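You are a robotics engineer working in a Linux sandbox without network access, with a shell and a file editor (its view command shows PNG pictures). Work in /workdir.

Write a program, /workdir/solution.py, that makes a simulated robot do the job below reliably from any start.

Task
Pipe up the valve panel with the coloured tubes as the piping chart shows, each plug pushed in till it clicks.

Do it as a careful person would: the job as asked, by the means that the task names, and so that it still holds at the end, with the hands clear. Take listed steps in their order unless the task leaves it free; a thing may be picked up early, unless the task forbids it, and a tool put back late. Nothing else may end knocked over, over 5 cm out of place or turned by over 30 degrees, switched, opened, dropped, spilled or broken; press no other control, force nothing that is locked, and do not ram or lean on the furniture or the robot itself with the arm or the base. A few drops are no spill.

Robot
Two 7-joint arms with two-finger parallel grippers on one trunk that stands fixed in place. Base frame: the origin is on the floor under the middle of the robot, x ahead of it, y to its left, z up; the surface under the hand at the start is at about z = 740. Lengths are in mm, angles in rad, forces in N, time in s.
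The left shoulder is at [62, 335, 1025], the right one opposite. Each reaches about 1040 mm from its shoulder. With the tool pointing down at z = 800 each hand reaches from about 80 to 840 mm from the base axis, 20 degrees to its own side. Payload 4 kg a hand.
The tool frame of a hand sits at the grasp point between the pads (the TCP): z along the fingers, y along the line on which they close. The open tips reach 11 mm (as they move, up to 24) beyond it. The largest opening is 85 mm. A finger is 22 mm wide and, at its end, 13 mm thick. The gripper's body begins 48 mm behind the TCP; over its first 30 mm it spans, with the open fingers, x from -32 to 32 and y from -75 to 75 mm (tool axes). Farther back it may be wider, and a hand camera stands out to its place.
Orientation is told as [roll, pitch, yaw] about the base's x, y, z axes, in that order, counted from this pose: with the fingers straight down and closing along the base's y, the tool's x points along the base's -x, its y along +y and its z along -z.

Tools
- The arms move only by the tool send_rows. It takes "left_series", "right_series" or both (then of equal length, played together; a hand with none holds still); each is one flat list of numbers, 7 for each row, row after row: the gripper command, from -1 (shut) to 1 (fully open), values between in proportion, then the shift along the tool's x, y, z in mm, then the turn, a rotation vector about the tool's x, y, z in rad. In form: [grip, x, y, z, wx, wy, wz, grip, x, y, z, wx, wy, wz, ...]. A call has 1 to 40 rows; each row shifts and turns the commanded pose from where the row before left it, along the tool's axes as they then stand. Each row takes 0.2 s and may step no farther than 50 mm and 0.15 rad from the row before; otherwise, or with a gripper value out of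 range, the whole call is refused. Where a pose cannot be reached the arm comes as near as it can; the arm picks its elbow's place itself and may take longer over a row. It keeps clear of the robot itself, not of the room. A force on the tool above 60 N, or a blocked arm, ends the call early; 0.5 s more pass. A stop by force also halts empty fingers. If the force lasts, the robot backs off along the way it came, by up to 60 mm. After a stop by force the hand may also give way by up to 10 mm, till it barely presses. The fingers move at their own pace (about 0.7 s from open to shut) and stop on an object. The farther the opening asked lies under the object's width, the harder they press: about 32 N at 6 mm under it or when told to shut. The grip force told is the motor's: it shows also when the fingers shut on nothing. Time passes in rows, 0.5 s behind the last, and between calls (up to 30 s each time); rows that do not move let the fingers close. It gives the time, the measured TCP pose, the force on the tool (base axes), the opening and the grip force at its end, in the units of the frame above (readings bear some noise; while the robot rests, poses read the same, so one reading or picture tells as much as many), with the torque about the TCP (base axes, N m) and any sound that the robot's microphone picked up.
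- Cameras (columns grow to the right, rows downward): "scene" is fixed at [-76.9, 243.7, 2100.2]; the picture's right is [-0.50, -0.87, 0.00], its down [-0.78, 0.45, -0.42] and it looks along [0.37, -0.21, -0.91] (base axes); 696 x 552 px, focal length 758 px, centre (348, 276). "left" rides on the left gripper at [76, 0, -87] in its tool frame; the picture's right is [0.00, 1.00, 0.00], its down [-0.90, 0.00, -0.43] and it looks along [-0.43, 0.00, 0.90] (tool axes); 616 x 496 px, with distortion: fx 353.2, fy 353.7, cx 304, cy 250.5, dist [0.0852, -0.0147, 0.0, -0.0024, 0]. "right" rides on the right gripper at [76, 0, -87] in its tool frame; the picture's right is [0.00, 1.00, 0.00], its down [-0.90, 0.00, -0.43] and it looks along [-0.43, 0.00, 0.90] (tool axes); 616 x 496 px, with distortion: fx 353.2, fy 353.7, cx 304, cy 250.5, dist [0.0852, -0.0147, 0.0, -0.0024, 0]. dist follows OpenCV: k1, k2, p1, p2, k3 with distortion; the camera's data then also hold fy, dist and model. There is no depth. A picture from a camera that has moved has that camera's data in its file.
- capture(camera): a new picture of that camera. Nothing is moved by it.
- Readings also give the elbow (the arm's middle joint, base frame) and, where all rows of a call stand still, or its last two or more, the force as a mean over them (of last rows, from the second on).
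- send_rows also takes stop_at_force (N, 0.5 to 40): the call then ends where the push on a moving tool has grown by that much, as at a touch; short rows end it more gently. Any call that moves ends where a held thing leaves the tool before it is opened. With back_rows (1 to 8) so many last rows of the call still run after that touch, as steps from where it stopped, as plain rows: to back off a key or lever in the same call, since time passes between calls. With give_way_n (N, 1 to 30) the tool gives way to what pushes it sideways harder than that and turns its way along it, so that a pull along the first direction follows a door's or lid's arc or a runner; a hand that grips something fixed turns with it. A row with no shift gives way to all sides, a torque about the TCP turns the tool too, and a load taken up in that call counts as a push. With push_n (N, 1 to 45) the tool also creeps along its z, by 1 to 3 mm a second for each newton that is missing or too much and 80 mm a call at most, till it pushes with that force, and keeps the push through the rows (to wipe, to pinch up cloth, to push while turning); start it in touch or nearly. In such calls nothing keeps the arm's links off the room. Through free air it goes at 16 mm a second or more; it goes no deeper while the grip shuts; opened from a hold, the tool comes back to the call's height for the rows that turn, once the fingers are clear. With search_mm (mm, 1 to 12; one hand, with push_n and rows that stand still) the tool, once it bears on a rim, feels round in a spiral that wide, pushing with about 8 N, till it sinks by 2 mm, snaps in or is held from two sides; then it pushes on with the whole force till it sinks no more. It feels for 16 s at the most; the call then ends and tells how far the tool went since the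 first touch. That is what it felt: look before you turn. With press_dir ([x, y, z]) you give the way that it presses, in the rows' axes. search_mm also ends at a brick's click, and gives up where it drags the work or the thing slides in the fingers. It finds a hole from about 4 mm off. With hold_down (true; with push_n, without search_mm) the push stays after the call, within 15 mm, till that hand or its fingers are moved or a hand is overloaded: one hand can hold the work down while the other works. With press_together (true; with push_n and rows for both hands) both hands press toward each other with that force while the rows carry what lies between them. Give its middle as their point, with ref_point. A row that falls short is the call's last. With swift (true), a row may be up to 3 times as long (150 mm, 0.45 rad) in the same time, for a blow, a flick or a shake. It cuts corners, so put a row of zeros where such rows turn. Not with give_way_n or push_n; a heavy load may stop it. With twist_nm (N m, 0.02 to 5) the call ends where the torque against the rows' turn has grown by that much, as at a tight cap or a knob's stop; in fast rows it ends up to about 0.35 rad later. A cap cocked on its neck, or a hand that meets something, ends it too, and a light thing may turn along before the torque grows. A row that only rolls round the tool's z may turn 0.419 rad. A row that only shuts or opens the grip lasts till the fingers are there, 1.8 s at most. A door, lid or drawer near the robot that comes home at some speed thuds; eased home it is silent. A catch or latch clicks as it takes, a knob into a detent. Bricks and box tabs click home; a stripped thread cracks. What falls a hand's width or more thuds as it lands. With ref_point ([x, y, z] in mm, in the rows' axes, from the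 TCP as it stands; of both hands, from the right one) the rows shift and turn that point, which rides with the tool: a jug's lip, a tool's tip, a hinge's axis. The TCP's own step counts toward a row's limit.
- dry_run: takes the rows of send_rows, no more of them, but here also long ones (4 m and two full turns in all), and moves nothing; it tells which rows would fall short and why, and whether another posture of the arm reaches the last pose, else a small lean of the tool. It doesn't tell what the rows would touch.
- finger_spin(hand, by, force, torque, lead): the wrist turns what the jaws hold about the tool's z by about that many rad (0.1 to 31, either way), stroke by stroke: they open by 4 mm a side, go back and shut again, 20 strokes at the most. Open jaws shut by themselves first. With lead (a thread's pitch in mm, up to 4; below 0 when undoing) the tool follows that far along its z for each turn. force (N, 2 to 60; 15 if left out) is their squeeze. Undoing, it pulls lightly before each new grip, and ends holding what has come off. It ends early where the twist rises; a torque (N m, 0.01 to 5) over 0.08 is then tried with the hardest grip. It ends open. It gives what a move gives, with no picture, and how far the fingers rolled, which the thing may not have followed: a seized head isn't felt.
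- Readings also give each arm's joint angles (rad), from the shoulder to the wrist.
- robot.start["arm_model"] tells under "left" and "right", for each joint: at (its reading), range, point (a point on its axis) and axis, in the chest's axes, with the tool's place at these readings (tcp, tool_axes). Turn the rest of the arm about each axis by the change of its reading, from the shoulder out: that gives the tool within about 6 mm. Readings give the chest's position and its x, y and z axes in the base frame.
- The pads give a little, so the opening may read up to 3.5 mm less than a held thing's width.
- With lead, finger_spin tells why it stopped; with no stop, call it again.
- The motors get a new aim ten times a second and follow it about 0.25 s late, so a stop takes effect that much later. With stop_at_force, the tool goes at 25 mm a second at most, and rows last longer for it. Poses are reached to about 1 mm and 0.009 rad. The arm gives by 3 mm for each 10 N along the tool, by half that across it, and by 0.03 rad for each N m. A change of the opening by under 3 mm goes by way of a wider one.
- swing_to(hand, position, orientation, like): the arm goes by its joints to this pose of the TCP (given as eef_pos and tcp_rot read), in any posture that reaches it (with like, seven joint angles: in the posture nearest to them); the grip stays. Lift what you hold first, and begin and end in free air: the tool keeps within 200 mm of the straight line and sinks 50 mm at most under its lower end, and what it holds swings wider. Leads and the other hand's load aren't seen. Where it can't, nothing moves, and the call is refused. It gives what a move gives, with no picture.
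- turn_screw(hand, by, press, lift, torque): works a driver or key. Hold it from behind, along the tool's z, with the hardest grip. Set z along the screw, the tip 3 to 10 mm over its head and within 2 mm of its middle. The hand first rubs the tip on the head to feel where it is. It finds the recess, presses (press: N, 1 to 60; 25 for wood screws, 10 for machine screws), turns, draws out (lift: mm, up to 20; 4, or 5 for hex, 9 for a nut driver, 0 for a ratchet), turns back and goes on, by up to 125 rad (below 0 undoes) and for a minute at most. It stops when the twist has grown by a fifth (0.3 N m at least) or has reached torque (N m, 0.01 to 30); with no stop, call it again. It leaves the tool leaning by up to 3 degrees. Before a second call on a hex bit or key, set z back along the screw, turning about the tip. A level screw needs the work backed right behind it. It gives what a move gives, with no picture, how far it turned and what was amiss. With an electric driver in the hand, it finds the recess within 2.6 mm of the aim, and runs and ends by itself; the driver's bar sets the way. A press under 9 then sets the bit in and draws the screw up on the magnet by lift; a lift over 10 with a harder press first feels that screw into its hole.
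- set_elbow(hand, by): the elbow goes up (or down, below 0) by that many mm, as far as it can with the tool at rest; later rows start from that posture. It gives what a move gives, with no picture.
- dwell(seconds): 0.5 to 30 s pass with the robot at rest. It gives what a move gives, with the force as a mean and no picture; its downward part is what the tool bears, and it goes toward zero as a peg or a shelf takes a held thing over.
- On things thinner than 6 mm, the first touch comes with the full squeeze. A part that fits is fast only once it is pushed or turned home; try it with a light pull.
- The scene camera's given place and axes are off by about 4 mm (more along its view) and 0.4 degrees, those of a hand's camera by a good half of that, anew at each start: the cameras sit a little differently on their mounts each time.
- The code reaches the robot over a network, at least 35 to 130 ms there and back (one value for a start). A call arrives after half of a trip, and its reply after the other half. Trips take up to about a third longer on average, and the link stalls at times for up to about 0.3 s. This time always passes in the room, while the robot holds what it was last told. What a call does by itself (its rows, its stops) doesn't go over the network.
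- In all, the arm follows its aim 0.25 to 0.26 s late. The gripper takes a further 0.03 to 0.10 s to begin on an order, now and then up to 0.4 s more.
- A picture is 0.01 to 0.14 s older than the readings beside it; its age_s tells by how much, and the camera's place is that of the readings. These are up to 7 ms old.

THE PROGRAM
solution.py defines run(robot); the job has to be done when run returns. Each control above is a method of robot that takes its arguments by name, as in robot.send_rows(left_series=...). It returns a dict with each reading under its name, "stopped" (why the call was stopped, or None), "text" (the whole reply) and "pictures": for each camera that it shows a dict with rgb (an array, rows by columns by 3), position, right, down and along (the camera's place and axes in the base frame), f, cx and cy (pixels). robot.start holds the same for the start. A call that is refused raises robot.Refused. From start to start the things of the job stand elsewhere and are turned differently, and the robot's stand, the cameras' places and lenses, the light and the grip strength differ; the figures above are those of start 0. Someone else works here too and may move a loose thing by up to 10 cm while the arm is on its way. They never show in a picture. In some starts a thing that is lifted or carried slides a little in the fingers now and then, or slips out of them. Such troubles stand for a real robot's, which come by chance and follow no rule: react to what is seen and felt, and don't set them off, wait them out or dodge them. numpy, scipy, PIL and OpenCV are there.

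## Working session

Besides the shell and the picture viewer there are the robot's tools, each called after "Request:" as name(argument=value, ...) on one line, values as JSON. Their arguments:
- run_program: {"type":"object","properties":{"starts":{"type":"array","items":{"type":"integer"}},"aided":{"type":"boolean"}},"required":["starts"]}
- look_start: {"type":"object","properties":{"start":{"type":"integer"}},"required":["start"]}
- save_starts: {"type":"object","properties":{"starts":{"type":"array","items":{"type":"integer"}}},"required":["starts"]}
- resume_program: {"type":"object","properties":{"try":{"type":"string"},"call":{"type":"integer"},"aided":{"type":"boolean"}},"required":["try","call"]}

Start 0 reads:
clock: 0.0
left_eef_pos: [502.7, 375.0, 1005.4]
left_tcp_rot: [0.0, 0.0, 0.0]
left_wrist_force: [-0.7, -0.1, -0.7]
left_wrist_torque: [0.01, 0.0, 0.02]
left_opening: 85.3
left_grip_force: 0.0
left_joint angles: [0.353, 0.4, 0.66, 1.564, -0.253, 1.265, -2.796]
left_elbow: [219.8, 281.0, 1409.8]
right_eef_pos: [440.1, -135.9, 1099.8]
right_tcp_rot: [-0.001, -0.001, -0.001]
right_wrist_force: [-0.1, 0.4, 0.3]
right_wrist_torque: [0.01, -0.01, -0.02]
right_opening: 85.4
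right_grip_force: 0.1
right_joint angles: [0.089, 0.319, -0.552, 1.351, 0.166, 1.518, 2.515]
right_elbow: [189.8, -324.8, 1425.5]
chest position: [-0.1, 0.7, 1024.8]
chest axes: [[1.0, 0.0004, 0.0], [-0.0004, 1.0, 0.0], [0.0, 0.0, 1.0]]
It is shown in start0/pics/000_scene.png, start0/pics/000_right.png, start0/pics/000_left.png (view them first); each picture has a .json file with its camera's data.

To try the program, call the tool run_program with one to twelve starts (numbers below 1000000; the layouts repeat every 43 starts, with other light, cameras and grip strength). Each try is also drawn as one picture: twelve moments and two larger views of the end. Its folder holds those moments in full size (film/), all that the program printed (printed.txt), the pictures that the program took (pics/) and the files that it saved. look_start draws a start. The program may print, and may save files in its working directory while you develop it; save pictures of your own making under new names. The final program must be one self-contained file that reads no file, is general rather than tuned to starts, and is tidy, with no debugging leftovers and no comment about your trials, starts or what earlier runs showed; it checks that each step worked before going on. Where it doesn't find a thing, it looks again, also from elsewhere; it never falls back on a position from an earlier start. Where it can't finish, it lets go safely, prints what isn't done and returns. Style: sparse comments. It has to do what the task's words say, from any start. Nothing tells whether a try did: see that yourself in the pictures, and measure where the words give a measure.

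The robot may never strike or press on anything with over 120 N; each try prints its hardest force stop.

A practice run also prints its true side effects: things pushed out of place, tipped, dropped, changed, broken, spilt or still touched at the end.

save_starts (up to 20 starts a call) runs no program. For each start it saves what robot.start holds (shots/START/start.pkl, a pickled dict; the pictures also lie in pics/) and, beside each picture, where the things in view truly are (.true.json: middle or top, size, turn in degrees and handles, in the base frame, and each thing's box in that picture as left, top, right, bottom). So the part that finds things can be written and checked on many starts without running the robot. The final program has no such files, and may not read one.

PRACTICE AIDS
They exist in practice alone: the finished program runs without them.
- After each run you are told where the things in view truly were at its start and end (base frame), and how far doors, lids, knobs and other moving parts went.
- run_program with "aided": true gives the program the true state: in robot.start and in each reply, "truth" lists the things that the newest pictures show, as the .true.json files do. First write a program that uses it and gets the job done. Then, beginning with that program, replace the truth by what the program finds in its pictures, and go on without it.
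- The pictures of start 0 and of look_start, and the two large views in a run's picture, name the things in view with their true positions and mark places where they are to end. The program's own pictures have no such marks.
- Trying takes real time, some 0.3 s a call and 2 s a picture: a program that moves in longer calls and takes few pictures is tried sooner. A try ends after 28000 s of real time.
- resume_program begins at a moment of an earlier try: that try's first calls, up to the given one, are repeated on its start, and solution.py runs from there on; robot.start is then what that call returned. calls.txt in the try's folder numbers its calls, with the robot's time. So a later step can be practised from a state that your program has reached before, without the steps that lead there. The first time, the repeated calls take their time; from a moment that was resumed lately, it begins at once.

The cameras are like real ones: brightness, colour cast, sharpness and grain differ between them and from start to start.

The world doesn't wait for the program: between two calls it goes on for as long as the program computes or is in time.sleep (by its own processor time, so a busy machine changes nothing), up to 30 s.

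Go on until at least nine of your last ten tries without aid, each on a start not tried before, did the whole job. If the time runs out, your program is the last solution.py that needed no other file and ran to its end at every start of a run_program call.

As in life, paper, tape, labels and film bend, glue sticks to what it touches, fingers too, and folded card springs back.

```bash
cd /workdir; ls -laR . | head -50; nproc; free -g; python3 -c "import cv2, numpy, scipy; print(cv2.__version__, numpy.__version__, scipy.__version__)"; cat start0/pics/*.json
```

```text
.:
total 16
drwxr-xr-x  4 agent agent 4096 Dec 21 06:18 .
drwxr-xr-x 22 root  root  4096 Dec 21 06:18 ..
drwxr-xr-x  2 agent agent 4096 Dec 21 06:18 pics
drwxr-xr-x  3 agent agent 4096 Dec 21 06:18 start0

./pics:
total 8
drwxr-xr-x 2 agent agent 4096 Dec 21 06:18 .
drwxr-xr-x 4 agent agent 4096 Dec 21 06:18 ..

./start0:
total 12
drwxr-xr-x 3 agent agent 4096 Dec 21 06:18 .
drwxr-xr-x 4 agent agent 4096 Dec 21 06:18 ..
drwxr-xr-x 2 agent agent 4096 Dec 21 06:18 pics

./start0/pics:
total 1304
drwxr-xr-x 2 agent agent   4096 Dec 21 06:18 .
drwxr-xr-x 3 agent agent   4096 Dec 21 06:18 ..
-rw-r--r-- 1 agent agent    270 Jan  1  1970 000_left.json
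-rw-r--r-- 1 agent agent 352281 Jan  1  1970 000_left.png
-rw-r--r-- 1 agent agent    269 Jan  1  1970 000_right.json
-rw-r--r-- 1 agent agent 408929 Jan  1  1970 000_right.png
-rw-r--r-- 1 agent agent    196 Jan  1  1970 000_scene.json
-rw-r--r-- 1 agent agent 548266 Jan  1  1970 000_scene.png
2
               total        used        free      shared  buff/cache   available
Mem:               3           0           3           0           0           3
Swap:              0           0           0
4.12.0 2.3.5 1.16.1
{"position": [428.2, 374.0, 1093.4], "right": [0.0003, 1.0, -0.0003], "down": [0.9028, -0.0002, 0.4301], "along": [0.4301, -0.0004, -0.9028], "f": 353.2, "cx": 304.0, "cy": 250.5, "fy": 353.7, "dist": [0.0852, -0.0147, 0.0, -0.0024, 0], "model": "radial", "age_s": 0.14}{"position": [362.6, -136.6, 1187.3], "right": [-0.0017, 1.0, -0.0007], "down": [0.903, 0.0018, 0.4297], "along": [0.4297, 0.0001, -0.903], "f": 353.2, "cx": 304.0, "cy": 250.5, "fy": 353.7, "dist": [0.0852, -0.0147, 0.0, -0.0024, 0], "model": "radial", "age_s": 0.116}{"position": [-76.9, 243.7, 2100.2], "right": [-0.5003, -0.8658, 0.0], "down": [-0.7845, 0.4533, -0.4231], "along": [0.3663, -0.2117, -0.9061], "f": 758.3, "cx": 348.0, "cy": 276.0, "age_s": 0.12}
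```

View /workdir/start0/pics/000_scene.png

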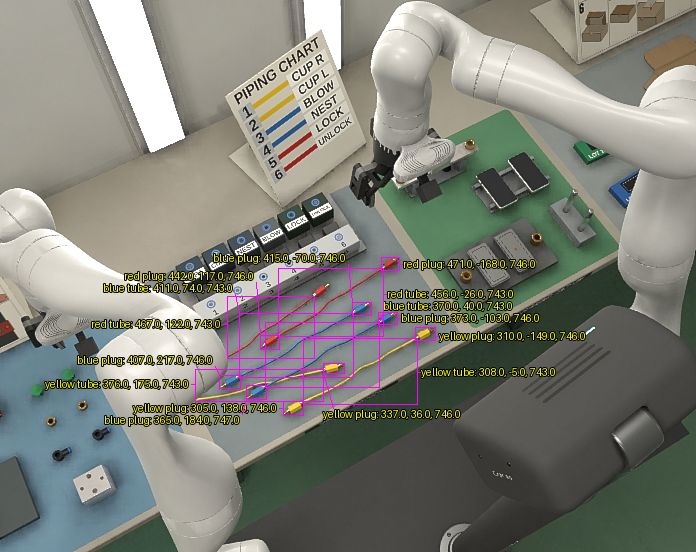

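View /workdir/start0/pics/000_right.png

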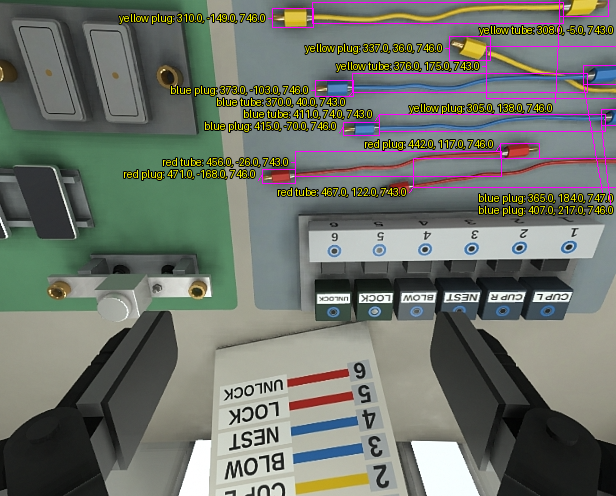

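View /workdir/start0/pics/000_left.png

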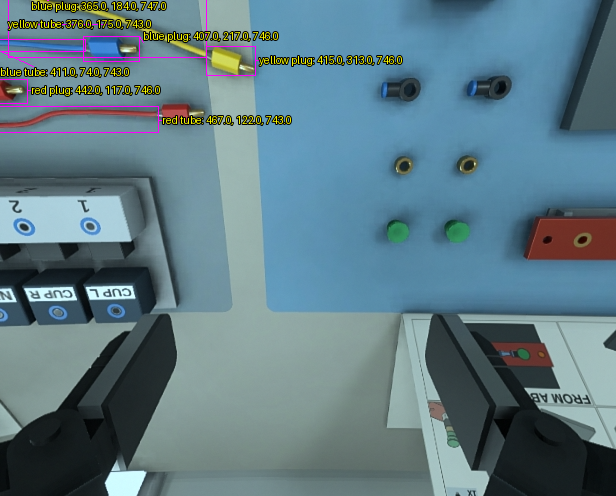

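Request:
save_starts(starts=[0,1,2,3,4,5,6,7,8,9,10,11,12,13,14,15,16,17,18,19])

```text
shots/0: start.pkl, pics/000_scene.true.json, pics/000_right.true.json, pics/000_left.true.json
shots/1: start.pkl, pics/000_scene.true.json, pics/000_right.true.json, pics/000_left.true.json
shots/2: start.pkl, pics/000_scene.true.json, pics/000_right.true.json, pics/000_left.true.json
shots/3: start.pkl, pics/000_scene.true.json, pics/000_right.true.json, pics/000_left.true.json
shots/4: start.pkl, pics/000_scene.true.json, pics/000_right.true.json, pics/000_left.true.json
shots/5: start.pkl, pics/000_scene.true.json, pics/000_right.true.json, pics/000_left.true.json
shots/6: start.pkl, pics/000_scene.true.json, pics/000_right.true.json, pics/000_left.true.json
shots/7: start.pkl, pics/000_scene.true.json, pics/000_right.true.json, pics/000_left.true.json
shots/8: start.pkl, pics/000_scene.true.json, pics/000_right.true.json, pics/000_left.true.json
shots/9: start.pkl, pics/000_scene.true.json, pics/000_right.true.json, pics/000_left.true.json
shots/10: start.pkl, pics/000_scene.true.json, pics/000_right.true.json, pics/000_left.true.json
shots/11: start.pkl, pics/000_scene.true.json, pics/000_right.true.json, pics/000_left.true.json
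shots/12: start.pkl, pics/000_scene.true.json, pics/000_right.true.json, pics/000_left.true.json
shots/13: start.pkl, pics/000_scene.true.json, pics/000_right.true.json, pics/000_left.true.json
shots/14: start.pkl, pics/000_scene.true.json, pics/000_right.true.json, pics/000_left.true.json
shots/15: start.pkl, pics/000_scene.true.json, pics/000_right.true.json, pics/000_left.true.json
shots/16: start.pkl, pics/000_scene.true.json, pics/000_right.true.json, pics/000_left.true.json
shots/17: start.pkl, pics/000_scene.true.json, pics/000_right.true.json, pics/000_left.true.json
shots/18: start.pkl, pics/000_scene.true.json, pics/000_right.true.json, pics/000_left.true.json
shots/19: start.pkl, pics/000_scene.true.json, pics/000_right.true.json, pics/000_left.true.json
```

```bash
cd /workdir; ls -R shots/0; cat shots/0/pics/000_scene.true.json; echo; cat shots/0/pics/000_right.true.json; python3 -c "
import pickle
d=pickle.load(open('shots/0/start.pkl','rb'))
for k,v in d.items():
    if k=='pictures':
        for c,p in v.items(): print(c,{a:(b if a!='rgb' else b.shape) for a,b in p.items()})
    else: print(k,repr(v))
"
```

```text
shots/0:
pics
start.pkl

shots/0/pics:
000_left.json
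000_left.png
000_left.true.json
000_right.json
000_right.png
000_right.true.json
000_scene.json
000_scene.png
000_scene.true.json
{"time_s": 0.0, "things": [{"name": "yellow tube", "centre": [308.0, -5.0, 743.0], "corners": [[306.0, 120.0, 746.0], [310.0, -130.0, 746.0], [310.0, -130.0, 746.0], [306.0, 120.0, 746.0]], "top_z": 747.0, "box": [303, 338, 417, 404]}, {"name": "yellow plug", "centre": [305.0, 138.0, 746.0], "size": [13.0, 15.0, 41.0], "yaw": -107.0, "tilt": 90, "foot_top_z": [740.0, 753.0], "box": [283, 401, 303, 415]}, {"name": "yellow plug", "centre": [310.0, -149.0, 746.0], "size": [13.0, 15.0, 41.0], "yaw": -120.0, "tilt": 90, "foot_top_z": [740.0, 753.0], "box": [415, 327, 435, 340]}, {"name": "yellow tube", "centre": [376.0, 175.0, 743.0], "corners": [[342.0, 54.0, 746.0], [342.0, 54.0, 746.0], [410.0, 295.0, 746.0], [410.0, 295.0, 746.0]], "top_z": 747.0, "box": [195, 369, 323, 401]}, {"name": "yellow plug", "centre": [415.0, 313.0, 746.0], "size": [13.0, 15.0, 41.0], "yaw": -68.0, "tilt": 90, "foot_top_z": [740.0, 753.0]}, {"name": "yellow plug", "centre": [337.0, 36.0, 746.0], "size": [13.0, 15.0, 41.0], "yaw": -116.0, "tilt": 90, "foot_top_z": [740.0, 753.0], "box": [323, 363, 344, 373]}, {"name": "blue tube", "centre": [370.0, 40.0, 743.0], "corners": [[366.0, 165.0, 747.0], [373.0, -85.0, 746.0], [373.0, -85.0, 746.0], [366.0, 165.0, 747.0]], "top_z": 747.0, "box": [265, 322, 379, 387]}, {"name": "blue plug", "centre": [365.0, 184.0, 747.0], "size": [13.0, 15.0, 41.0], "yaw": -87.0, "tilt": 90, "foot_top_z": [740.0, 753.0], "box": [246, 385, 266, 399]}, {"name": "blue plug", "centre": [373.0, -103.0, 746.0], "size": [13.0, 15.0, 41.0], "yaw": -10.0, "tilt": 90, "foot_top_z": [740.0, 753.0], "box": [378, 312, 397, 324]}, {"name": "blue tube", "centre":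 [411.0, 74.0, 743.0], "corners": [[408.0, 198.0, 746.0], [415.0, -51.0, 746.0], [415.0, -51.0, 746.0], [408.0, 198.0, 746.0]], "top_z": 747.0, "box": [239, 313, 353, 377]}, {"name": "blue plug", "centre": [407.0, 217.0, 746.0], "size": [13.0, 15.0, 41.0], "yaw": -130.0, "tilt": 90, "foot_top_z": [740.0, 753.0], "box": [219, 375, 240, 388]}, {"name": "blue plug", "centre": [415.0, -70.0, 746.0], "size": [13.0, 15.0, 41.0], "yaw": -67.0, "tilt": 90, "foot_top_z": [740.0, 753.0], "box": [352, 302, 371, 315]}, {"name": "red tube", "centre": [456.0, -26.0, 743.0], "corners": [[444.0, 99.0, 746.0], [469.0, -150.0, 746.0], [469.0, -150.0, 746.0], [444.0, 99.0, 746.0]], "top_z": 747.0, "box": [278, 268, 383, 336]}, {"name": "red plug", "centre": [442.0, 117.0, 746.0], "size": [13.0, 15.0, 41.0], "yaw": 20.0, "tilt": 90, "foot_top_z": [740.0, 753.0], "box": [260, 335, 279, 349]}, {"name": "red plug", "centre": [471.0, -168.0, 746.0], "size": [13.0, 15.0, 41.0], "yaw": -178.0, "tilt": 90, "foot_top_z": [740.0, 753.0], "box": [381, 257, 399, 270]}, {"name": "red tube", "centre": [467.0, 122.0, 743.0], "corners": [[455.0, 246.0, 746.0], [484.0, -2.0, 746.0], [484.0, -2.0, 746.0], [455.0, 246.0, 746.0]], "top_z": 747.0, "box": [227, 296, 314, 358]}]}
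{"time_s": 0.0, "things": [{"name": "yellow tube", "centre": [308.0, -5.0, 743.0], "corners": [[306.0, 120.0, 746.0], [310.0, -130.0, 746.0], [310.0, -130.0, 746.0], [306.0, 120.0, 746.0]], "top_z": 747.0, "box": [312, 2, 563, 23]}, {"name": "yellow plug", "centre": [305.0, 138.0, 746.0], "size": [13.0, 15.0, 41.0], "yaw": -107.0, "tilt": 90, "foot_top_z": [740.0, 753.0], "box": [559, -6, 608, 16]}, {"name": "yellow plug", "centre": [310.0, -149.0, 746.0], "size": [13.0, 15.0, 41.0], "yaw": -120.0, "tilt": 90, "foot_top_z": [740.0, 753.0], "box": [272, 8, 313, 27]}, {"name": "yellow tube", "centre": [376.0, 175.0, 743.0], "corners": [[342.0, 54.0, 746.0], [342.0, 54.0, 746.0], [410.0, 295.0, 746.0], [410.0, 295.0, 746.0]], "top_z": 747.0, "box": [486, 46, 623, 98]}, {"name": "yellow plug", "centre": [415.0, 313.0, 746.0], "size": [13.0, 15.0, 41.0], "yaw": -68.0, "tilt": 90, "foot_top_z": [740.0, 753.0]}, {"name": "yellow plug", "centre": [337.0, 36.0, 746.0], "size": [13.0, 15.0, 41.0], "yaw": -116.0, "tilt": 90, "foot_top_z": [740.0, 753.0], "box": [449, 36, 490, 60]}, {"name": "blue tube", "centre": [370.0, 40.0, 743.0], "corners": [[366.0, 165.0, 747.0], [373.0, -85.0, 746.0], [373.0, -85.0, 746.0], [366.0, 165.0, 747.0]], "top_z": 747.0, "box": [352, 73, 587, 92]}, {"name": "blue plug", "centre": [365.0, 184.0, 747.0], "size": [13.0, 15.0, 41.0], "yaw": -87.0, "tilt": 90, "foot_top_z": [740.0, 753.0], "box": [583, 65, 622, 84]}, {"name": "blue plug", "centre": [373.0, -103.0, 746.0], "size": [13.0, 15.0, 41.0], "yaw": -10.0, "tilt": 90, "foot_top_z": [740.0, 753.0], "box": [315, 80, 353, 96]}, {"name": "blue tube", "centre": [411.0, 74.0, 743.0], "corners": [[408.0, 198.0, 746.0], [415.0, -51.0, 746.0], [415.0, -51.0, 746.0], [408.0, 198.0, 746.0]], "top_z": 747.0,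 "box": [379, 114, 605, 131]}, {"name": "blue plug", "centre": [407.0, 217.0, 746.0], "size": [13.0, 15.0, 41.0], "yaw": -130.0, "tilt": 90, "foot_top_z": [740.0, 753.0], "box": [601, 109, 620, 125]}, {"name": "blue plug", "centre": [415.0, -70.0, 746.0], "size": [13.0, 15.0, 41.0], "yaw": -67.0, "tilt": 90, "foot_top_z": [740.0, 753.0], "box": [343, 122, 379, 135]}, {"name": "red tube", "centre": [456.0, -26.0, 743.0], "corners": [[444.0, 99.0, 746.0], [469.0, -150.0, 746.0], [469.0, -150.0, 746.0], [444.0, 99.0, 746.0]], "top_z": 747.0, "box": [295, 151, 501, 176]}, {"name": "red plug", "centre": [442.0, 117.0, 746.0], "size": [13.0, 15.0, 41.0], "yaw": 20.0, "tilt": 90, "foot_top_z": [740.0, 753.0], "box": [500, 143, 539, 158]}, {"name": "red plug", "centre": [471.0, -168.0, 746.0], "size": [13.0, 15.0, 41.0], "yaw": -178.0, "tilt": 90, "foot_top_z": [740.0, 753.0], "box": [262, 169, 295, 183]}, {"name": "red tube", "centre": [467.0, 122.0, 743.0], "corners": [[455.0, 246.0, 746.0], [484.0, -2.0, 746.0], [484.0, -2.0, 746.0], [455.0, 246.0, 746.0]], "top_z": 747.0, "box": [413, 158, 619, 187]}]}stopped None
text 'clock: 0.0\nleft_eef_pos: [502.7, 375.0, 1005.4]\nleft_tcp_rot: [0.0, 0.0, 0.0]\nleft_wrist_force: [-0.7, -0.1, -0.7]\nleft_wrist_torque: [0.01, 0.0, 0.02]\nleft_opening: 85.3\nleft_grip_force: 0.0\nleft_joint angles: [0.353, 0.4, 0.66, 1.564, -0.253, 1.265, -2.796]\nleft_elbow: [219.8, 281.0, 1409.8]\nright_eef_pos: [440.1, -135.9, 1099.8]\nright_tcp_rot: [-0.001, -0.001, -0.001]\nright_wrist_force: [-0.1, 0.4, 0.3]\nright_wrist_torque: [0.01, -0.01, -0.02]\nright_opening: 85.4\nright_grip_force: 0.1\nright_joint angles: [0.089, 0.319, -0.552, 1.351, 0.166, 1.518, 2.515]\nright_elbow: [189.8, -324.8, 1425.5]\nchest position: [-0.1, 0.7, 1024.8]\nchest axes: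 [[1.0, 0.0004, 0.0], [-0.0004, 1.0, 0.0], [0.0, 0.0, 1.0]]'
clock 0.0
left_eef_pos [502.7, 375.0, 1005.4]
left_tcp_rot [0.0, 0.0, 0.0]
left_wrist_force [-0.7, -0.1, -0.7]
left_wrist_torque [0.01, 0.0, 0.02]
left_opening 85.3
left_grip_force 0.0
left_joint angles [0.353, 0.4, 0.66, 1.564, -0.253, 1.265, -2.796]
left_elbow [219.8, 281.0, 1409.8]
right_eef_pos [440.1, -135.9, 1099.8]
right_tcp_rot [-0.001, -0.001, -0.001]
right_wrist_force [-0.1, 0.4, 0.3]
right_wrist_torque [0.01, -0.01, -0.02]
right_opening 85.4
right_grip_force 0.1
right_joint angles [0.089, 0.319, -0.552, 1.351, 0.166, 1.518, 2.515]
right_elbow [189.8, -324.8, 1425.5]
chest position [-0.1, 0.7, 1024.8]
chest axes [[1.0, 0.0004, 0.0], [-0.0004, 1.0, 0.0], [0.0, 0.0, 1.0]]
scene {'position': array([ -76.9,  243.7, 2100.2]), 'right': array([-0.5003, -0.8658,  0.    ]), 'down': array([-0.7845,  0.4533, -0.4231]), 'along': array([ 0.3663, -0.2117, -0.9061]), 'f': 758.3, 'cx': 348.0, 'cy': 276.0, 'age_s': 0.12, 'rgb': (552, 696, 3)}
right {'position': array([ 362.6, -136.6, 1187.3]), 'right': array([-1.7e-03,  1.0e+00, -7.0e-04]), 'down': array([0.903 , 0.0018, 0.4297]), 'along': array([ 4.297e-01,  1.000e-04, -9.030e-01]), 'f': 353.2, 'cx': 304.0, 'cy': 250.5, 'fy': 353.7, 'dist': array([ 0.0852, -0.0147,  0.    , -0.0024,  0.    ]), 'model': 'radial', 'age_s': 0.116, 'rgb': (496, 616, 3)}
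left {'position': array([ 428.2,  374. , 1093.4]), 'right': array([ 3.e-04,  1.e+00, -3.e-04]), 'down': array([ 9.028e-01, -2.000e-04,  4.301e-01]), 'along': array([ 4.301e-01, -4.000e-04, -9.028e-01]), 'f': 353.2, 'cx': 304.0, 'cy': 250.5, 'fy': 353.7, 'dist': array([ 0.0852, -0.0147,  0.    , -0.0024,  0.    ]), 'model': 'radial', 'age_s': 0.14, 'rgb': (496, 616, 3)}
```

Request:
save_starts(starts=[20,21,22,23,24,25,26,27,28,29,30,31])

```text
shots/20: start.pkl, pics/000_scene.true.json, pics/000_right.true.json, pics/000_left.true.json
shots/21: start.pkl, pics/000_scene.true.json, pics/000_right.true.json, pics/000_left.true.json
shots/22: start.pkl, pics/000_scene.true.json, pics/000_right.true.json, pics/000_left.true.json
shots/23: start.pkl, pics/000_scene.true.json, pics/000_right.true.json, pics/000_left.true.json
shots/24: start.pkl, pics/000_scene.true.json, pics/000_right.true.json, pics/000_left.true.json
shots/25: start.pkl, pics/000_scene.true.json, pics/000_right.true.json, pics/000_left.true.json
shots/26: start.pkl, pics/000_scene.true.json, pics/000_right.true.json, pics/000_left.true.json
shots/27: start.pkl, pics/000_scene.true.json, pics/000_right.true.json, pics/000_left.true.json
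shots/28: start.pkl, pics/000_scene.true.json, pics/000_right.true.json, pics/000_left.true.json
shots/29: start.pkl, pics/000_scene.true.json, pics/000_right.true.json, pics/000_left.true.json
shots/30: start.pkl, pics/000_scene.true.json, pics/000_right.true.json, pics/000_left.true.json
shots/31: start.pkl, pics/000_scene.true.json, pics/000_right.true.json, pics/000_left.true.json
```

```bash
cd /workdir; mkdir -p v; cat > mont.py <<'E'
import cv2,numpy as np,sys
def mont(ims,cols,out,scale=1):
    h=max(i.shape[0] for i in ims);w=max(i.shape[1] for i in ims)
    rows=(len(ims)+cols-1)//cols
    M=np.zeros((rows*h,cols*w,3),np.uint8)
    for k,i in enumerate(ims):
        if i.ndim==2: i=cv2.cvtColor(i,cv2.COLOR_GRAY2BGR)
        M[k//cols*h:k//cols*h+i.shape[0],k%cols*w:k%cols*w+i.shape[1]]=i
    if scale!=1: M=cv2.resize(M,None,fx=scale,fy=scale,interpolation=cv2.INTER_CUBIC if scale>1 else cv2.INTER_AREA)
    cv2.imwrite(out,M)
if __name__=='__main__':
    mont([cv2.imread(f) for f in sys.argv[4:]],int(sys.argv[2]),sys.argv[1],float(sys.argv[3]))
E
python3 mont.py v/a.png 3 1 shots/{1,2,3,4,5,6}/pics/000_scene.png
python3 mont.py v/b.png 3 1 shots/{7,8,9,10,11,12}/pics/000_scene.png
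python3 mont.py v/c.png 1 2.5 shots/0/pics/000_right.png
```

```text
(no output)
```

View /workdir/v/a.png

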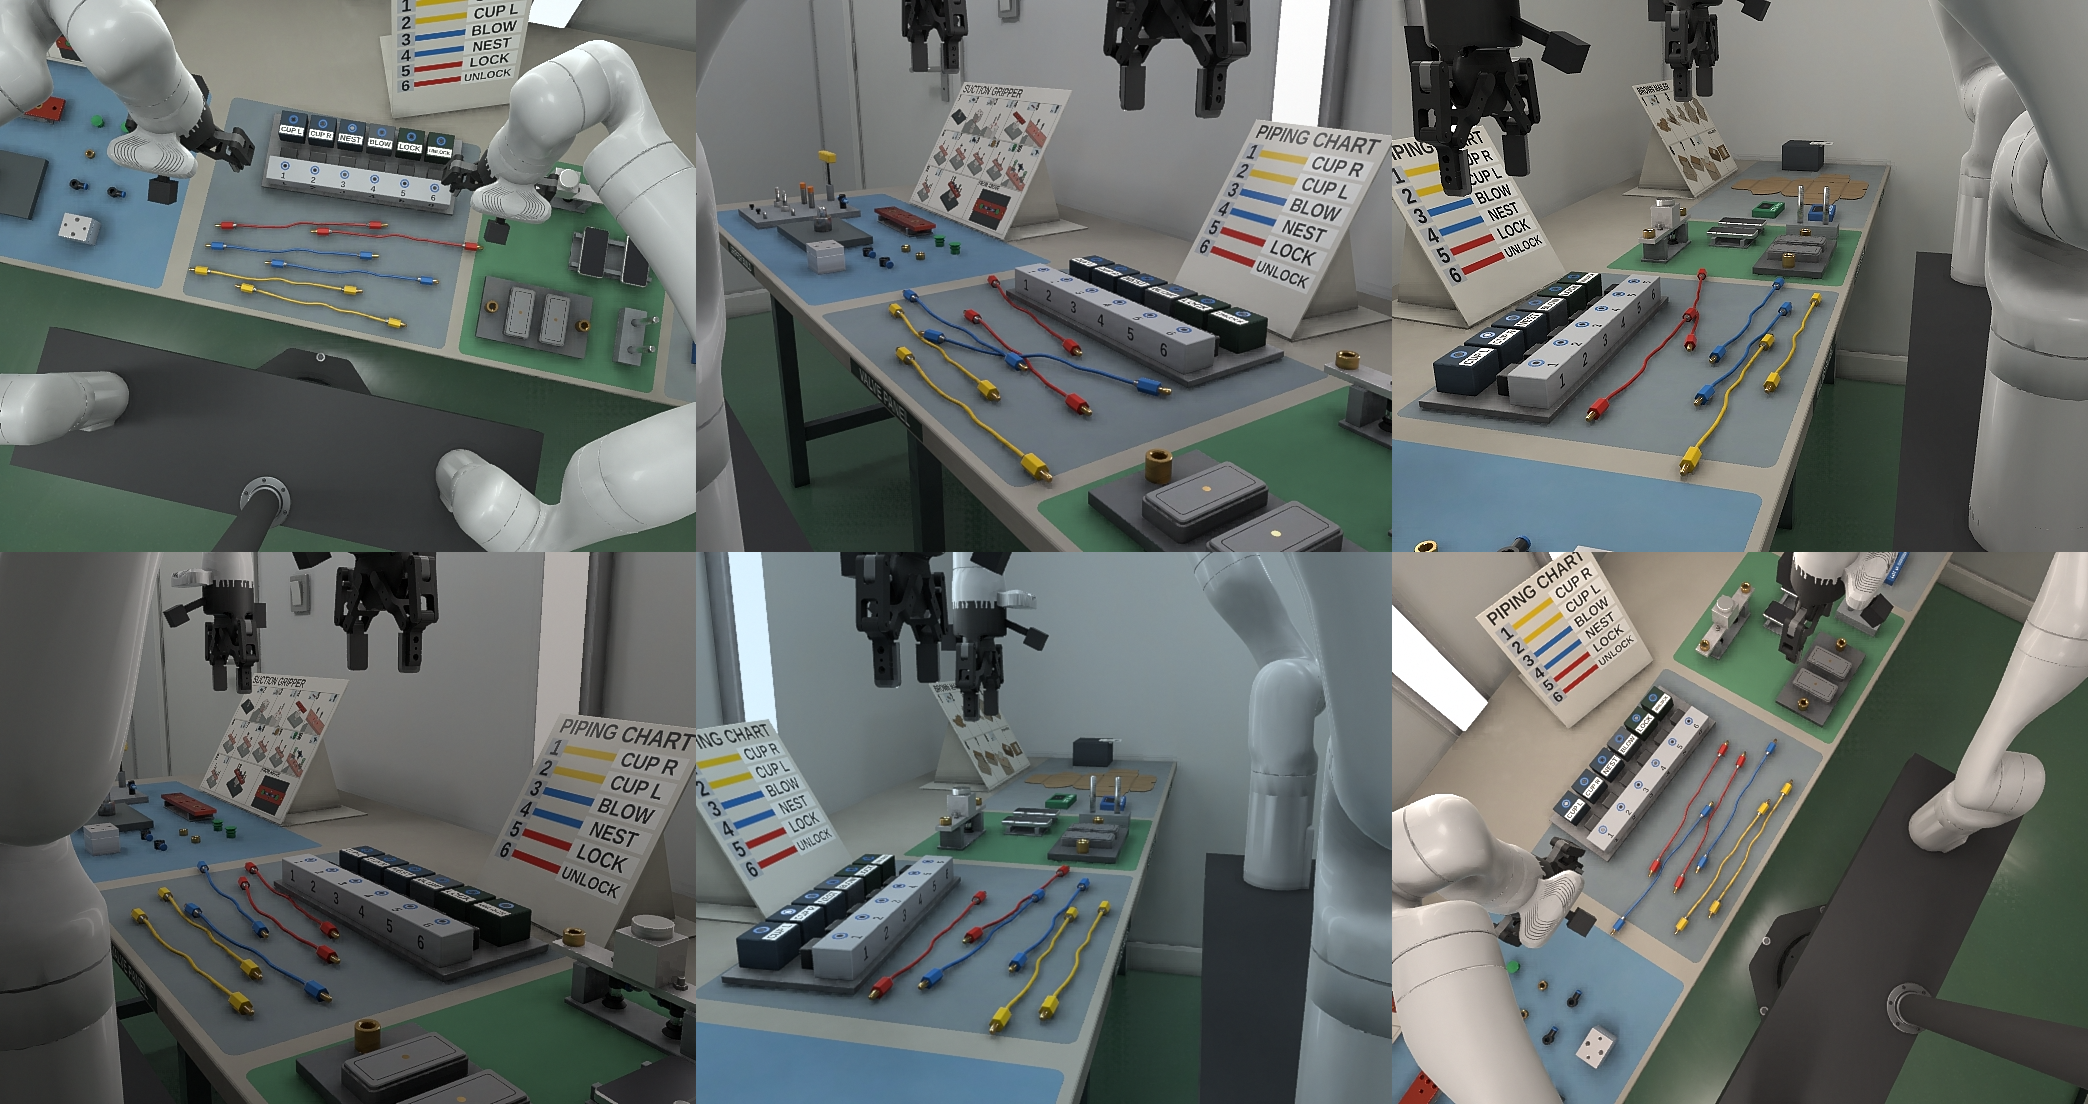

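View /workdir/v/b.png

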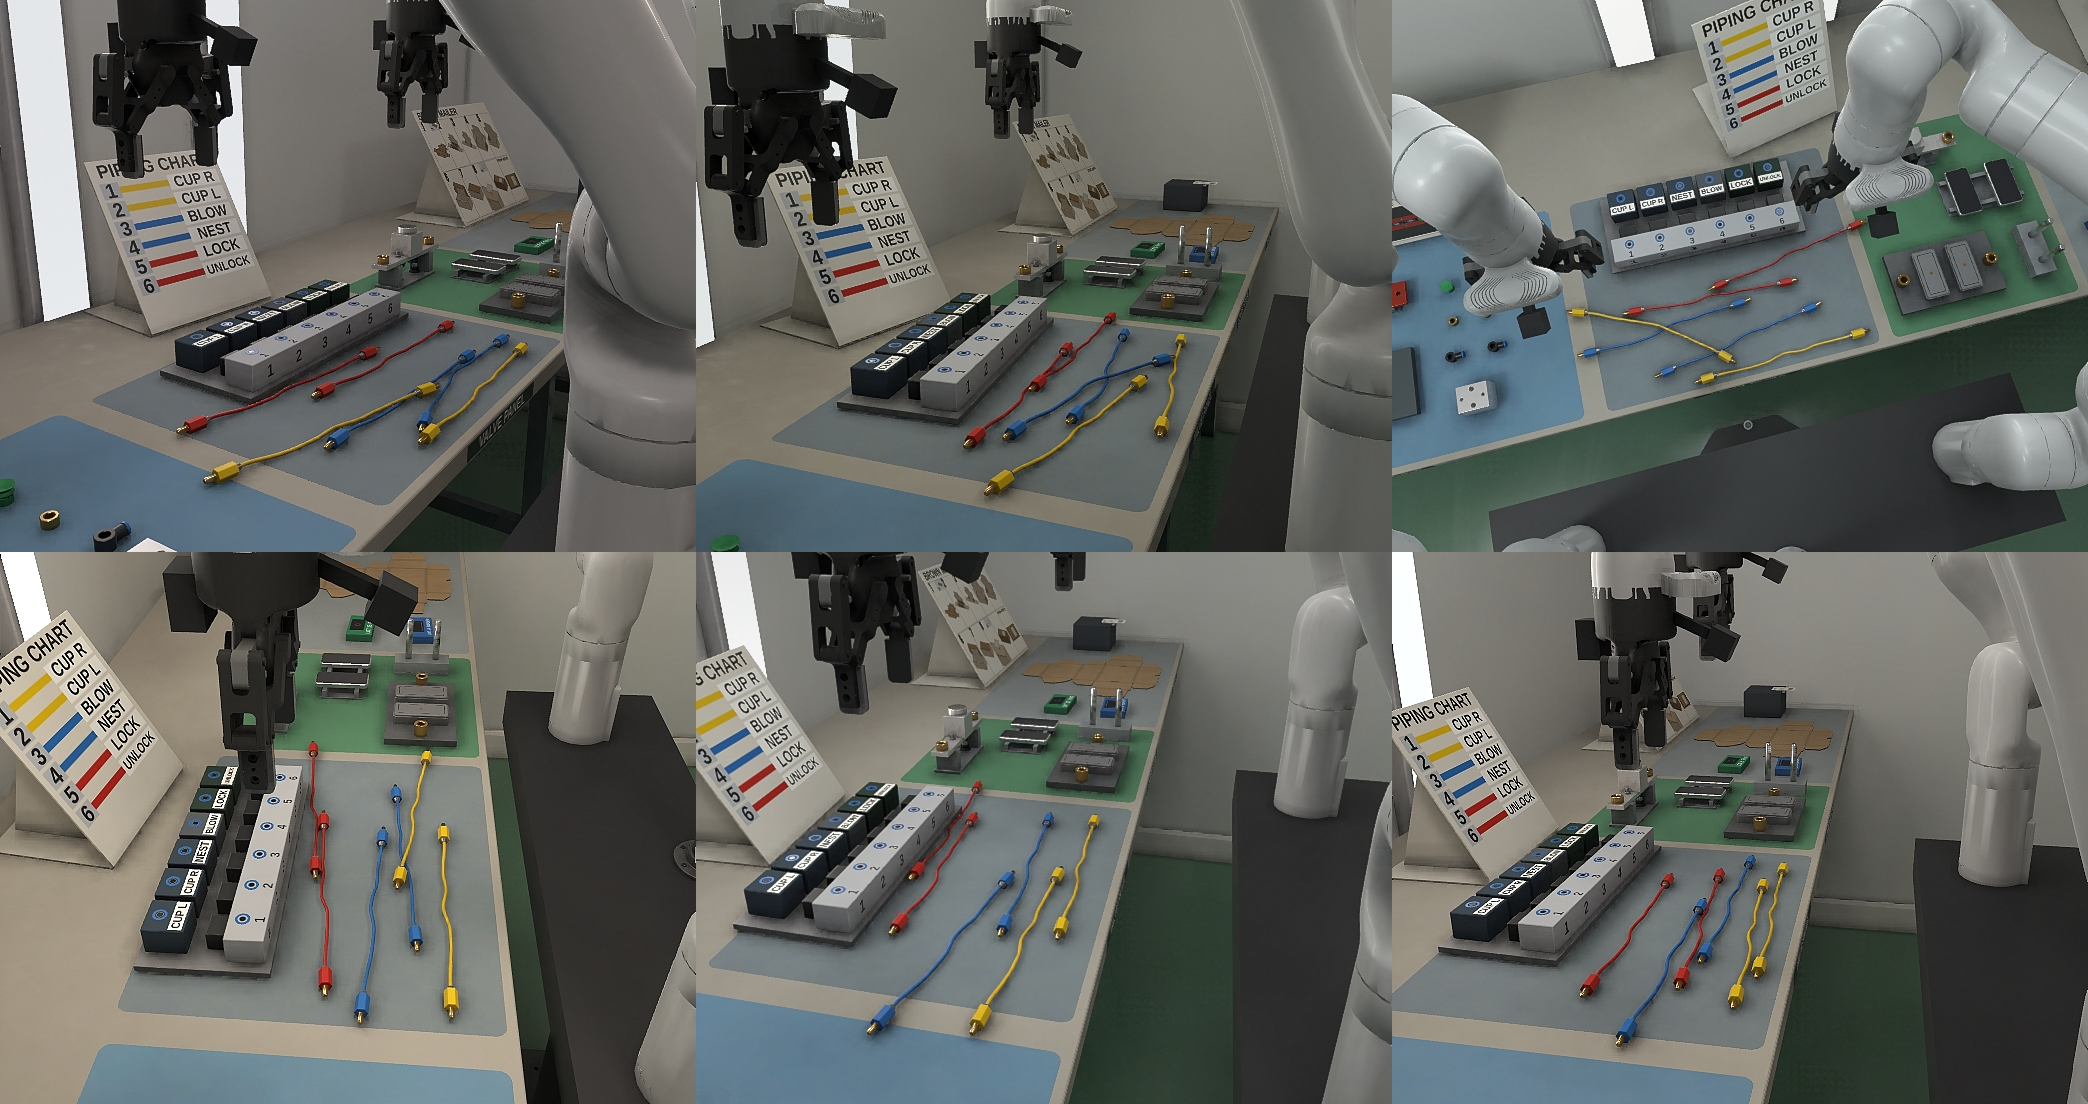

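View /workdir/v/c.png

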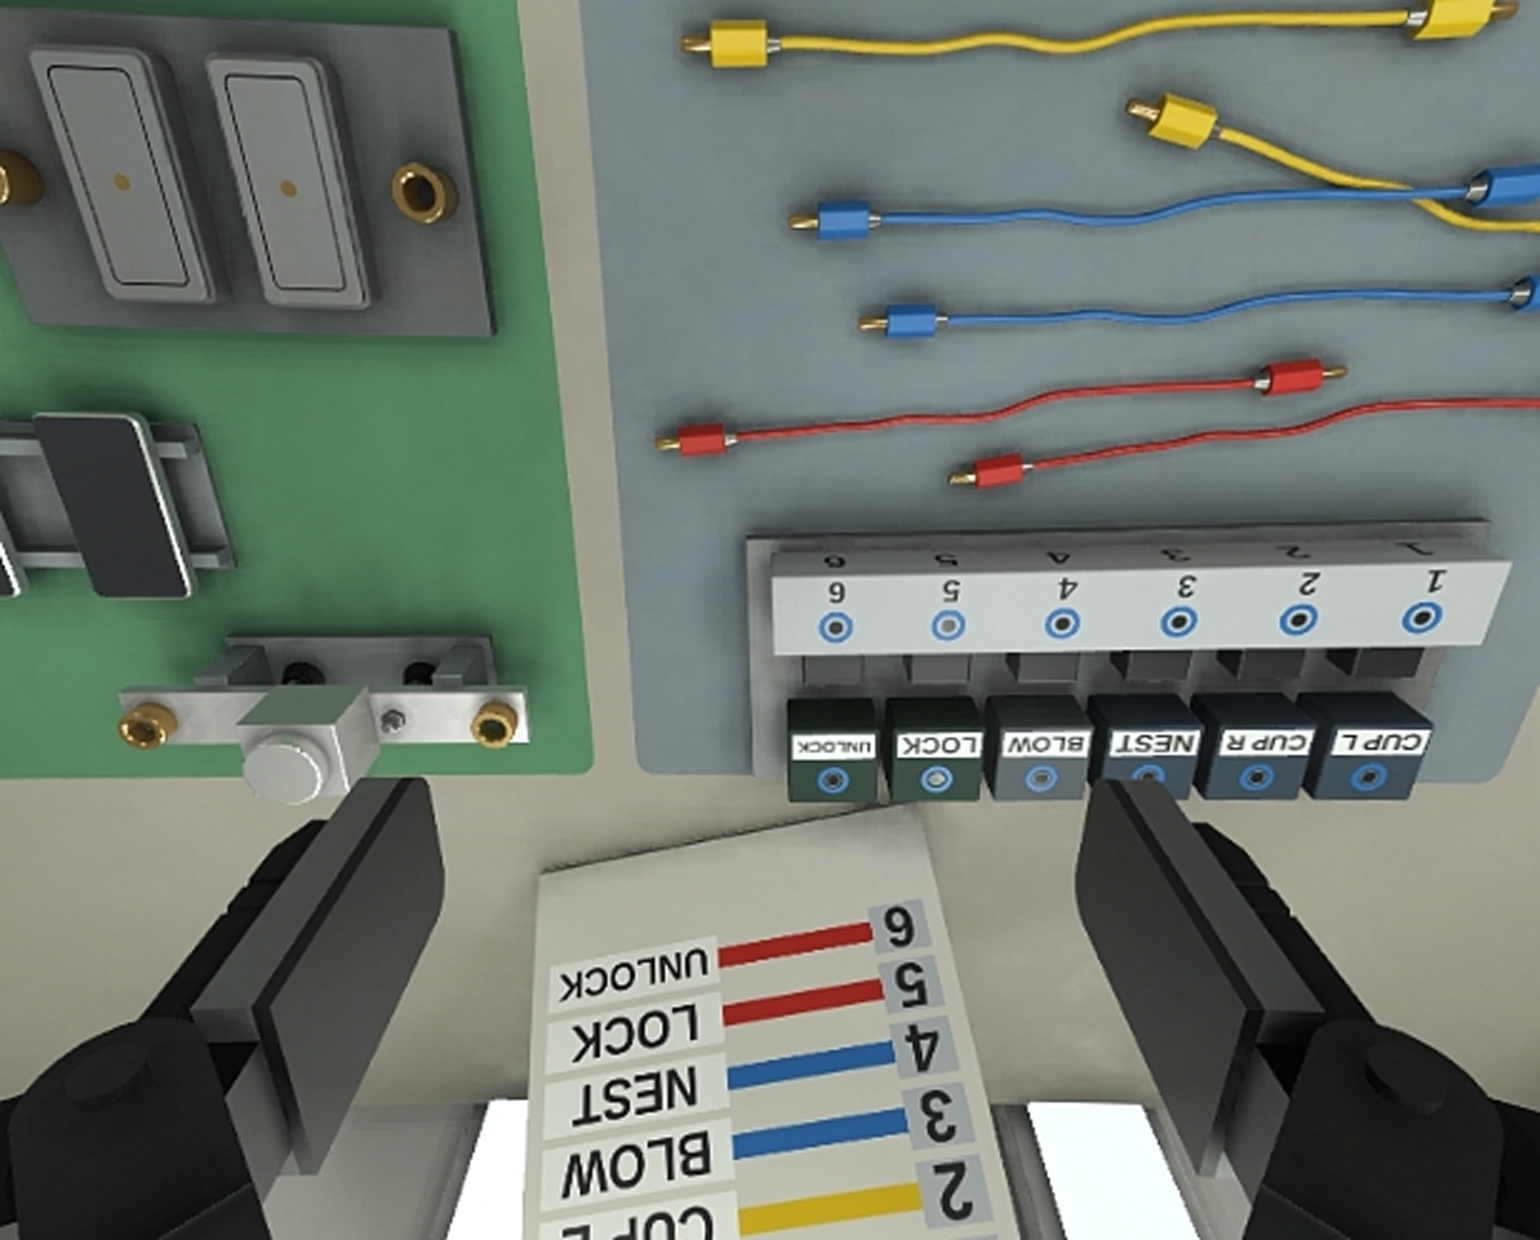

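```bash
cd /workdir; python3 mont.py v/a.png 4 0.75 shots/{13,14,15,16,17,18,19,20,21,22,23,24}/pics/000_scene.png
python3 mont.py v/b.png 4 0.75 shots/{25,26,27,28,29,30,31}/pics/000_scene.png
python3 - <<'E'
import json,pickle,numpy as np
for s in range(32):
    d=pickle.load(open(f'shots/{s}/start.pkl','rb'))
    th={}
    for c in ['scene','left','right']:
        for t in json.load(open(f'shots/{s}/pics/000_{c}.true.json'))['things']:
            th[(t['name'],tuple(t['centre']))]=t
    P=np.array([t['centre'] for t in th.values() if 'plug' in t['name']])
    print(s,len(P),P.min(0),P.max(0),set(k[0] for k in th if 'plug' not in k[0] and 'tube' not in k[0]),d['left_eef_pos'],d['left_tcp_rot'],d['right_eef_pos'],d['chest position'],d['pictures']['left']['f'],d['pictures']['right']['f'])
print(d.keys())
E
```

```text
0 10 [ 305. -168.  746.] [471. 313. 747.] set() [502.7, 375.0, 1005.4] [0.0, 0.0, 0.0] [440.1, -135.9, 1099.8] [-0.1, 0.7, 1024.8] 353.2 353.2
1 10 [ 301. -277.  746.] [473. 215. 746.] set() [433.0, 149.3, 1084.4] [-0.001, -0.001, 0.0] [486.8, -240.4, 1007.4] [-0.2, 0.7, 1025.5] 353.2 353.2
2 10 [ 349. -251.  746.] [532. 232. 747.] set() [497.4, 220.9, 1060.0] [0.0, 0.001, -0.001] [489.0, -237.0, 1039.2] [-0.9, 0.4, 1024.9] 353.2 353.2
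3 10 [ 300. -228.  746.] [499. 307. 746.] set() [525.8, 300.0, 1001.1] [-0.001, -0.003, 0.003] [456.6, -66.5, 1048.6] [0.1, -0.3, 1026.0] 353.2 353.2
4 10 [ 254. -155.  746.] [418. 305. 746.] set() [473.9, 343.4, 1010.7] [0.001, -0.001, -0.001] [450.5, -94.4, 1054.5] [0.6, -0.6, 1025.6] 353.2 353.2
5 10 [ 295. -292.  746.] [442. 176. 746.] set() [440.6, 129.1, 1063.3] [0.001, 0.0, -0.001] [490.9, -233.0, 998.8] [-0.6, 0.1, 1024.8] 353.2 353.2
6 10 [ 351. -315.  746.] [492. 158. 746.] set() [522.5, 149.6, 1030.9] [0.0, 0.001, 0.001] [412.7, -355.3, 1098.4] [0.7, -0.5, 1023.8] 353.2 353.2
7 10 [ 297. -157.  746.] [451. 334. 747.] set() [492.4, 311.0, 1036.5] [-0.001, -0.003, 0.002] [452.6, -80.8, 1052.6] [0.7, 0.6, 1025.2] 353.2 353.2
8 10 [ 241. -219.  746.] [407. 298. 746.] set() [504.4, 374.4, 994.3] [-0.001, -0.001, 0.0] [522.0, -149.0, 1036.1] [-0.4, 0.8, 1025.7] 353.2 353.2
9 10 [ 286. -284.  746.] [496. 260. 747.] set() [411.0, 208.7, 1097.0] [-0.001, 0.0, -0.001] [425.0, -177.6, 1096.1] [0.3, 0.1, 1024.8] 353.2 353.2
10 10 [ 278. -232.  746.] [481. 270. 746.] set() [431.9, 330.8, 1097.9] [0.001, -0.001, 0.004] [529.3, -121.3, 1019.4] [0.7, 0.5, 1025.2] 353.2 353.2
11 10 [ 363. -278.  746.] [581. 283. 746.] set() [492.4, 230.4, 1061.0] [0.0, -0.001, 0.0] [414.0, -199.3, 1092.5] [0.1, -0.3, 1024.3] 353.2 353.2
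12 10 [ 348. -306.  746.] [454. 144. 746.] set() [457.9, 37.2, 1003.1] [0.001, 0.001, 0.0] [456.9, -296.8, 1060.5] [-0.9, -1.6, 1023.8] 353.2 353.2
13 10 [ 238. -284.  746.] [372. 171. 746.] set() [447.5, 104.7, 1086.2] [-0.001, -0.001, 0.0] [526.7, -342.6, 994.4] [-0.6, -0.1, 1025.4] 353.2 353.2
14 10 [ 340. -214.  746.] [545. 267. 746.] set() [462.5, 285.7, 1067.7] [0.0, 0.0, 0.002] [434.6, -146.7, 1056.2] [-0.5, -0.1, 1024.2] 353.2 353.2
15 10 [ 259. -209.  746.] [388. 275. 746.] set() [467.8, 348.6, 1044.7] [0.0, -0.001, 0.0] [454.6, -69.2, 1092.7] [-0.6, 0.3, 1024.9] 353.2 353.2
16 10 [ 365. -262.  746.] [543. 166. 747.] set() [441.2, 130.3, 1068.8] [0.0, 0.0, 0.0] [408.6, -210.5, 1099.9] [-0.7, 0.6, 1024.5] 353.2 353.2
17 10 [ 299. -171.  746.] [453. 263. 747.] set() [509.3, 366.6, 1038.7] [0.0, -0.003, 0.0] [438.7, -133.7, 1060.8] [-0.9, 0.5, 1024.9] 353.2 353.2
18 10 [ 236. -239.  746.] [404. 221. 746.] set() [477.0, 259.0, 1027.7] [0.001, 0.001, -0.001] [514.6, -176.6, 999.0] [0.2, 0.3, 1025.3] 353.2 353.2
19 10 [ 295. -251.  746.] [500. 212. 746.] set() [517.1, 167.5, 1019.2] [-0.002, -0.001, -0.001] [482.2, -250.9, 1022.2] [-0.4, -0.6, 1025.2] 353.2 353.2
20 10 [ 294. -235.  746.] [446. 226. 746.] set() [507.2, 191.2, 1040.6] [-0.001, -0.002, 0.0] [499.6, -213.6, 997.7] [0.6, -0.8, 1024.5] 353.2 353.2
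21 10 [ 291. -223.  746.] [464. 202. 748.] set() [429.9, 164.4, 1094.5] [0.0, 0.0, 0.001] [485.1, -246.3, 1032.5] [-1.2, 0.8, 1025.8] 353.2 353.2
22 10 [ 264. -264.  746.] [398. 180. 746.] set() [422.1, 182.1, 1080.3] [0.0, 0.001, -0.001] [493.4, -227.3, 1002.0] [0.7, -0.3, 1023.7] 353.2 353.2
23 10 [ 386. -310.  746.] [543. 174. 746.] set() [516.3, 170.0, 1022.1] [-0.001, -0.001, -0.001] [488.1, -238.5, 1066.1] [-1.2, 0.8, 1023.1] 353.2 353.2
24 10 [ 339. -185.  746.] [571. 227. 747.] set() [499.8, 213.9, 1002.7] [0.001, 0.0, 0.002] [519.6, -159.9, 1018.6] [0.4, -0.4, 1025.1] 353.2 353.2
25 10 [ 302. -258.  746.] [456. 306. 746.] set() [470.2, 270.5, 1050.0] [0.001, -0.001, -0.001] [517.8, -165.8, 1023.0] [-0.5, -0.1, 1024.9] 353.2 353.2
26 10 [ 248. -338.  746.] [460. 182. 746.] set() [528.4, 126.2, 1004.8] [0.0, 0.001, 0.002] [453.9, -298.2, 1067.4] [0.3, -0.2, 1024.0] 353.2 353.2
27 10 [ 302. -210.  746.] [449. 248. 747.] set() [402.2, 223.6, 1093.1] [-0.001, 0.001, -0.001] [427.7, -168.6, 1060.8] [-0.6, -0.7, 1025.1] 353.2 353.2
28 10 [ 292. -309.  746.] [447. 197. 747.] set() [450.8, 87.3, 1078.0] [0.0, 0.0, -0.001] [519.1, -389.2, 1054.8] [0.3, -0.7, 1024.7] 353.2 353.2
29 10 [ 308. -186.  746.] [533. 365. 747.] set() [482.9, 383.3, 1099.8] [-0.001, -0.001, 0.0] [453.3, -83.0, 1058.8] [-0.2, -0.1, 1025.5] 353.2 353.2
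30 10 [ 300. -196.  746.] [450. 306. 746.] set() [506.0, 293.8, 1079.3] [0.0, -0.003, 0.0] [537.0, -78.3, 999.2] [-0.4, 0.0, 1024.4] 353.2 353.2
31 10 [ 304. -162.  746.] [473. 326. 747.] set() [449.4, 305.6, 1067.9] [0.0, -0.001, -0.003] [372.4, -52.1, 1058.5] [-0.1, 0.4, 1024.4] 353.2 353.2
dict_keys(['stopped', 'text', 'clock', 'left_eef_pos', 'left_tcp_rot', 'left_wrist_force', 'left_wrist_torque', 'left_opening', 'left_grip_force', 'left_joint angles', 'left_elbow', 'right_eef_pos', 'right_tcp_rot', 'right_wrist_force', 'right_wrist_torque', 'right_opening', 'right_grip_force', 'right_joint angles', 'right_elbow', 'chest position', 'chest axes', 'pictures'])
```

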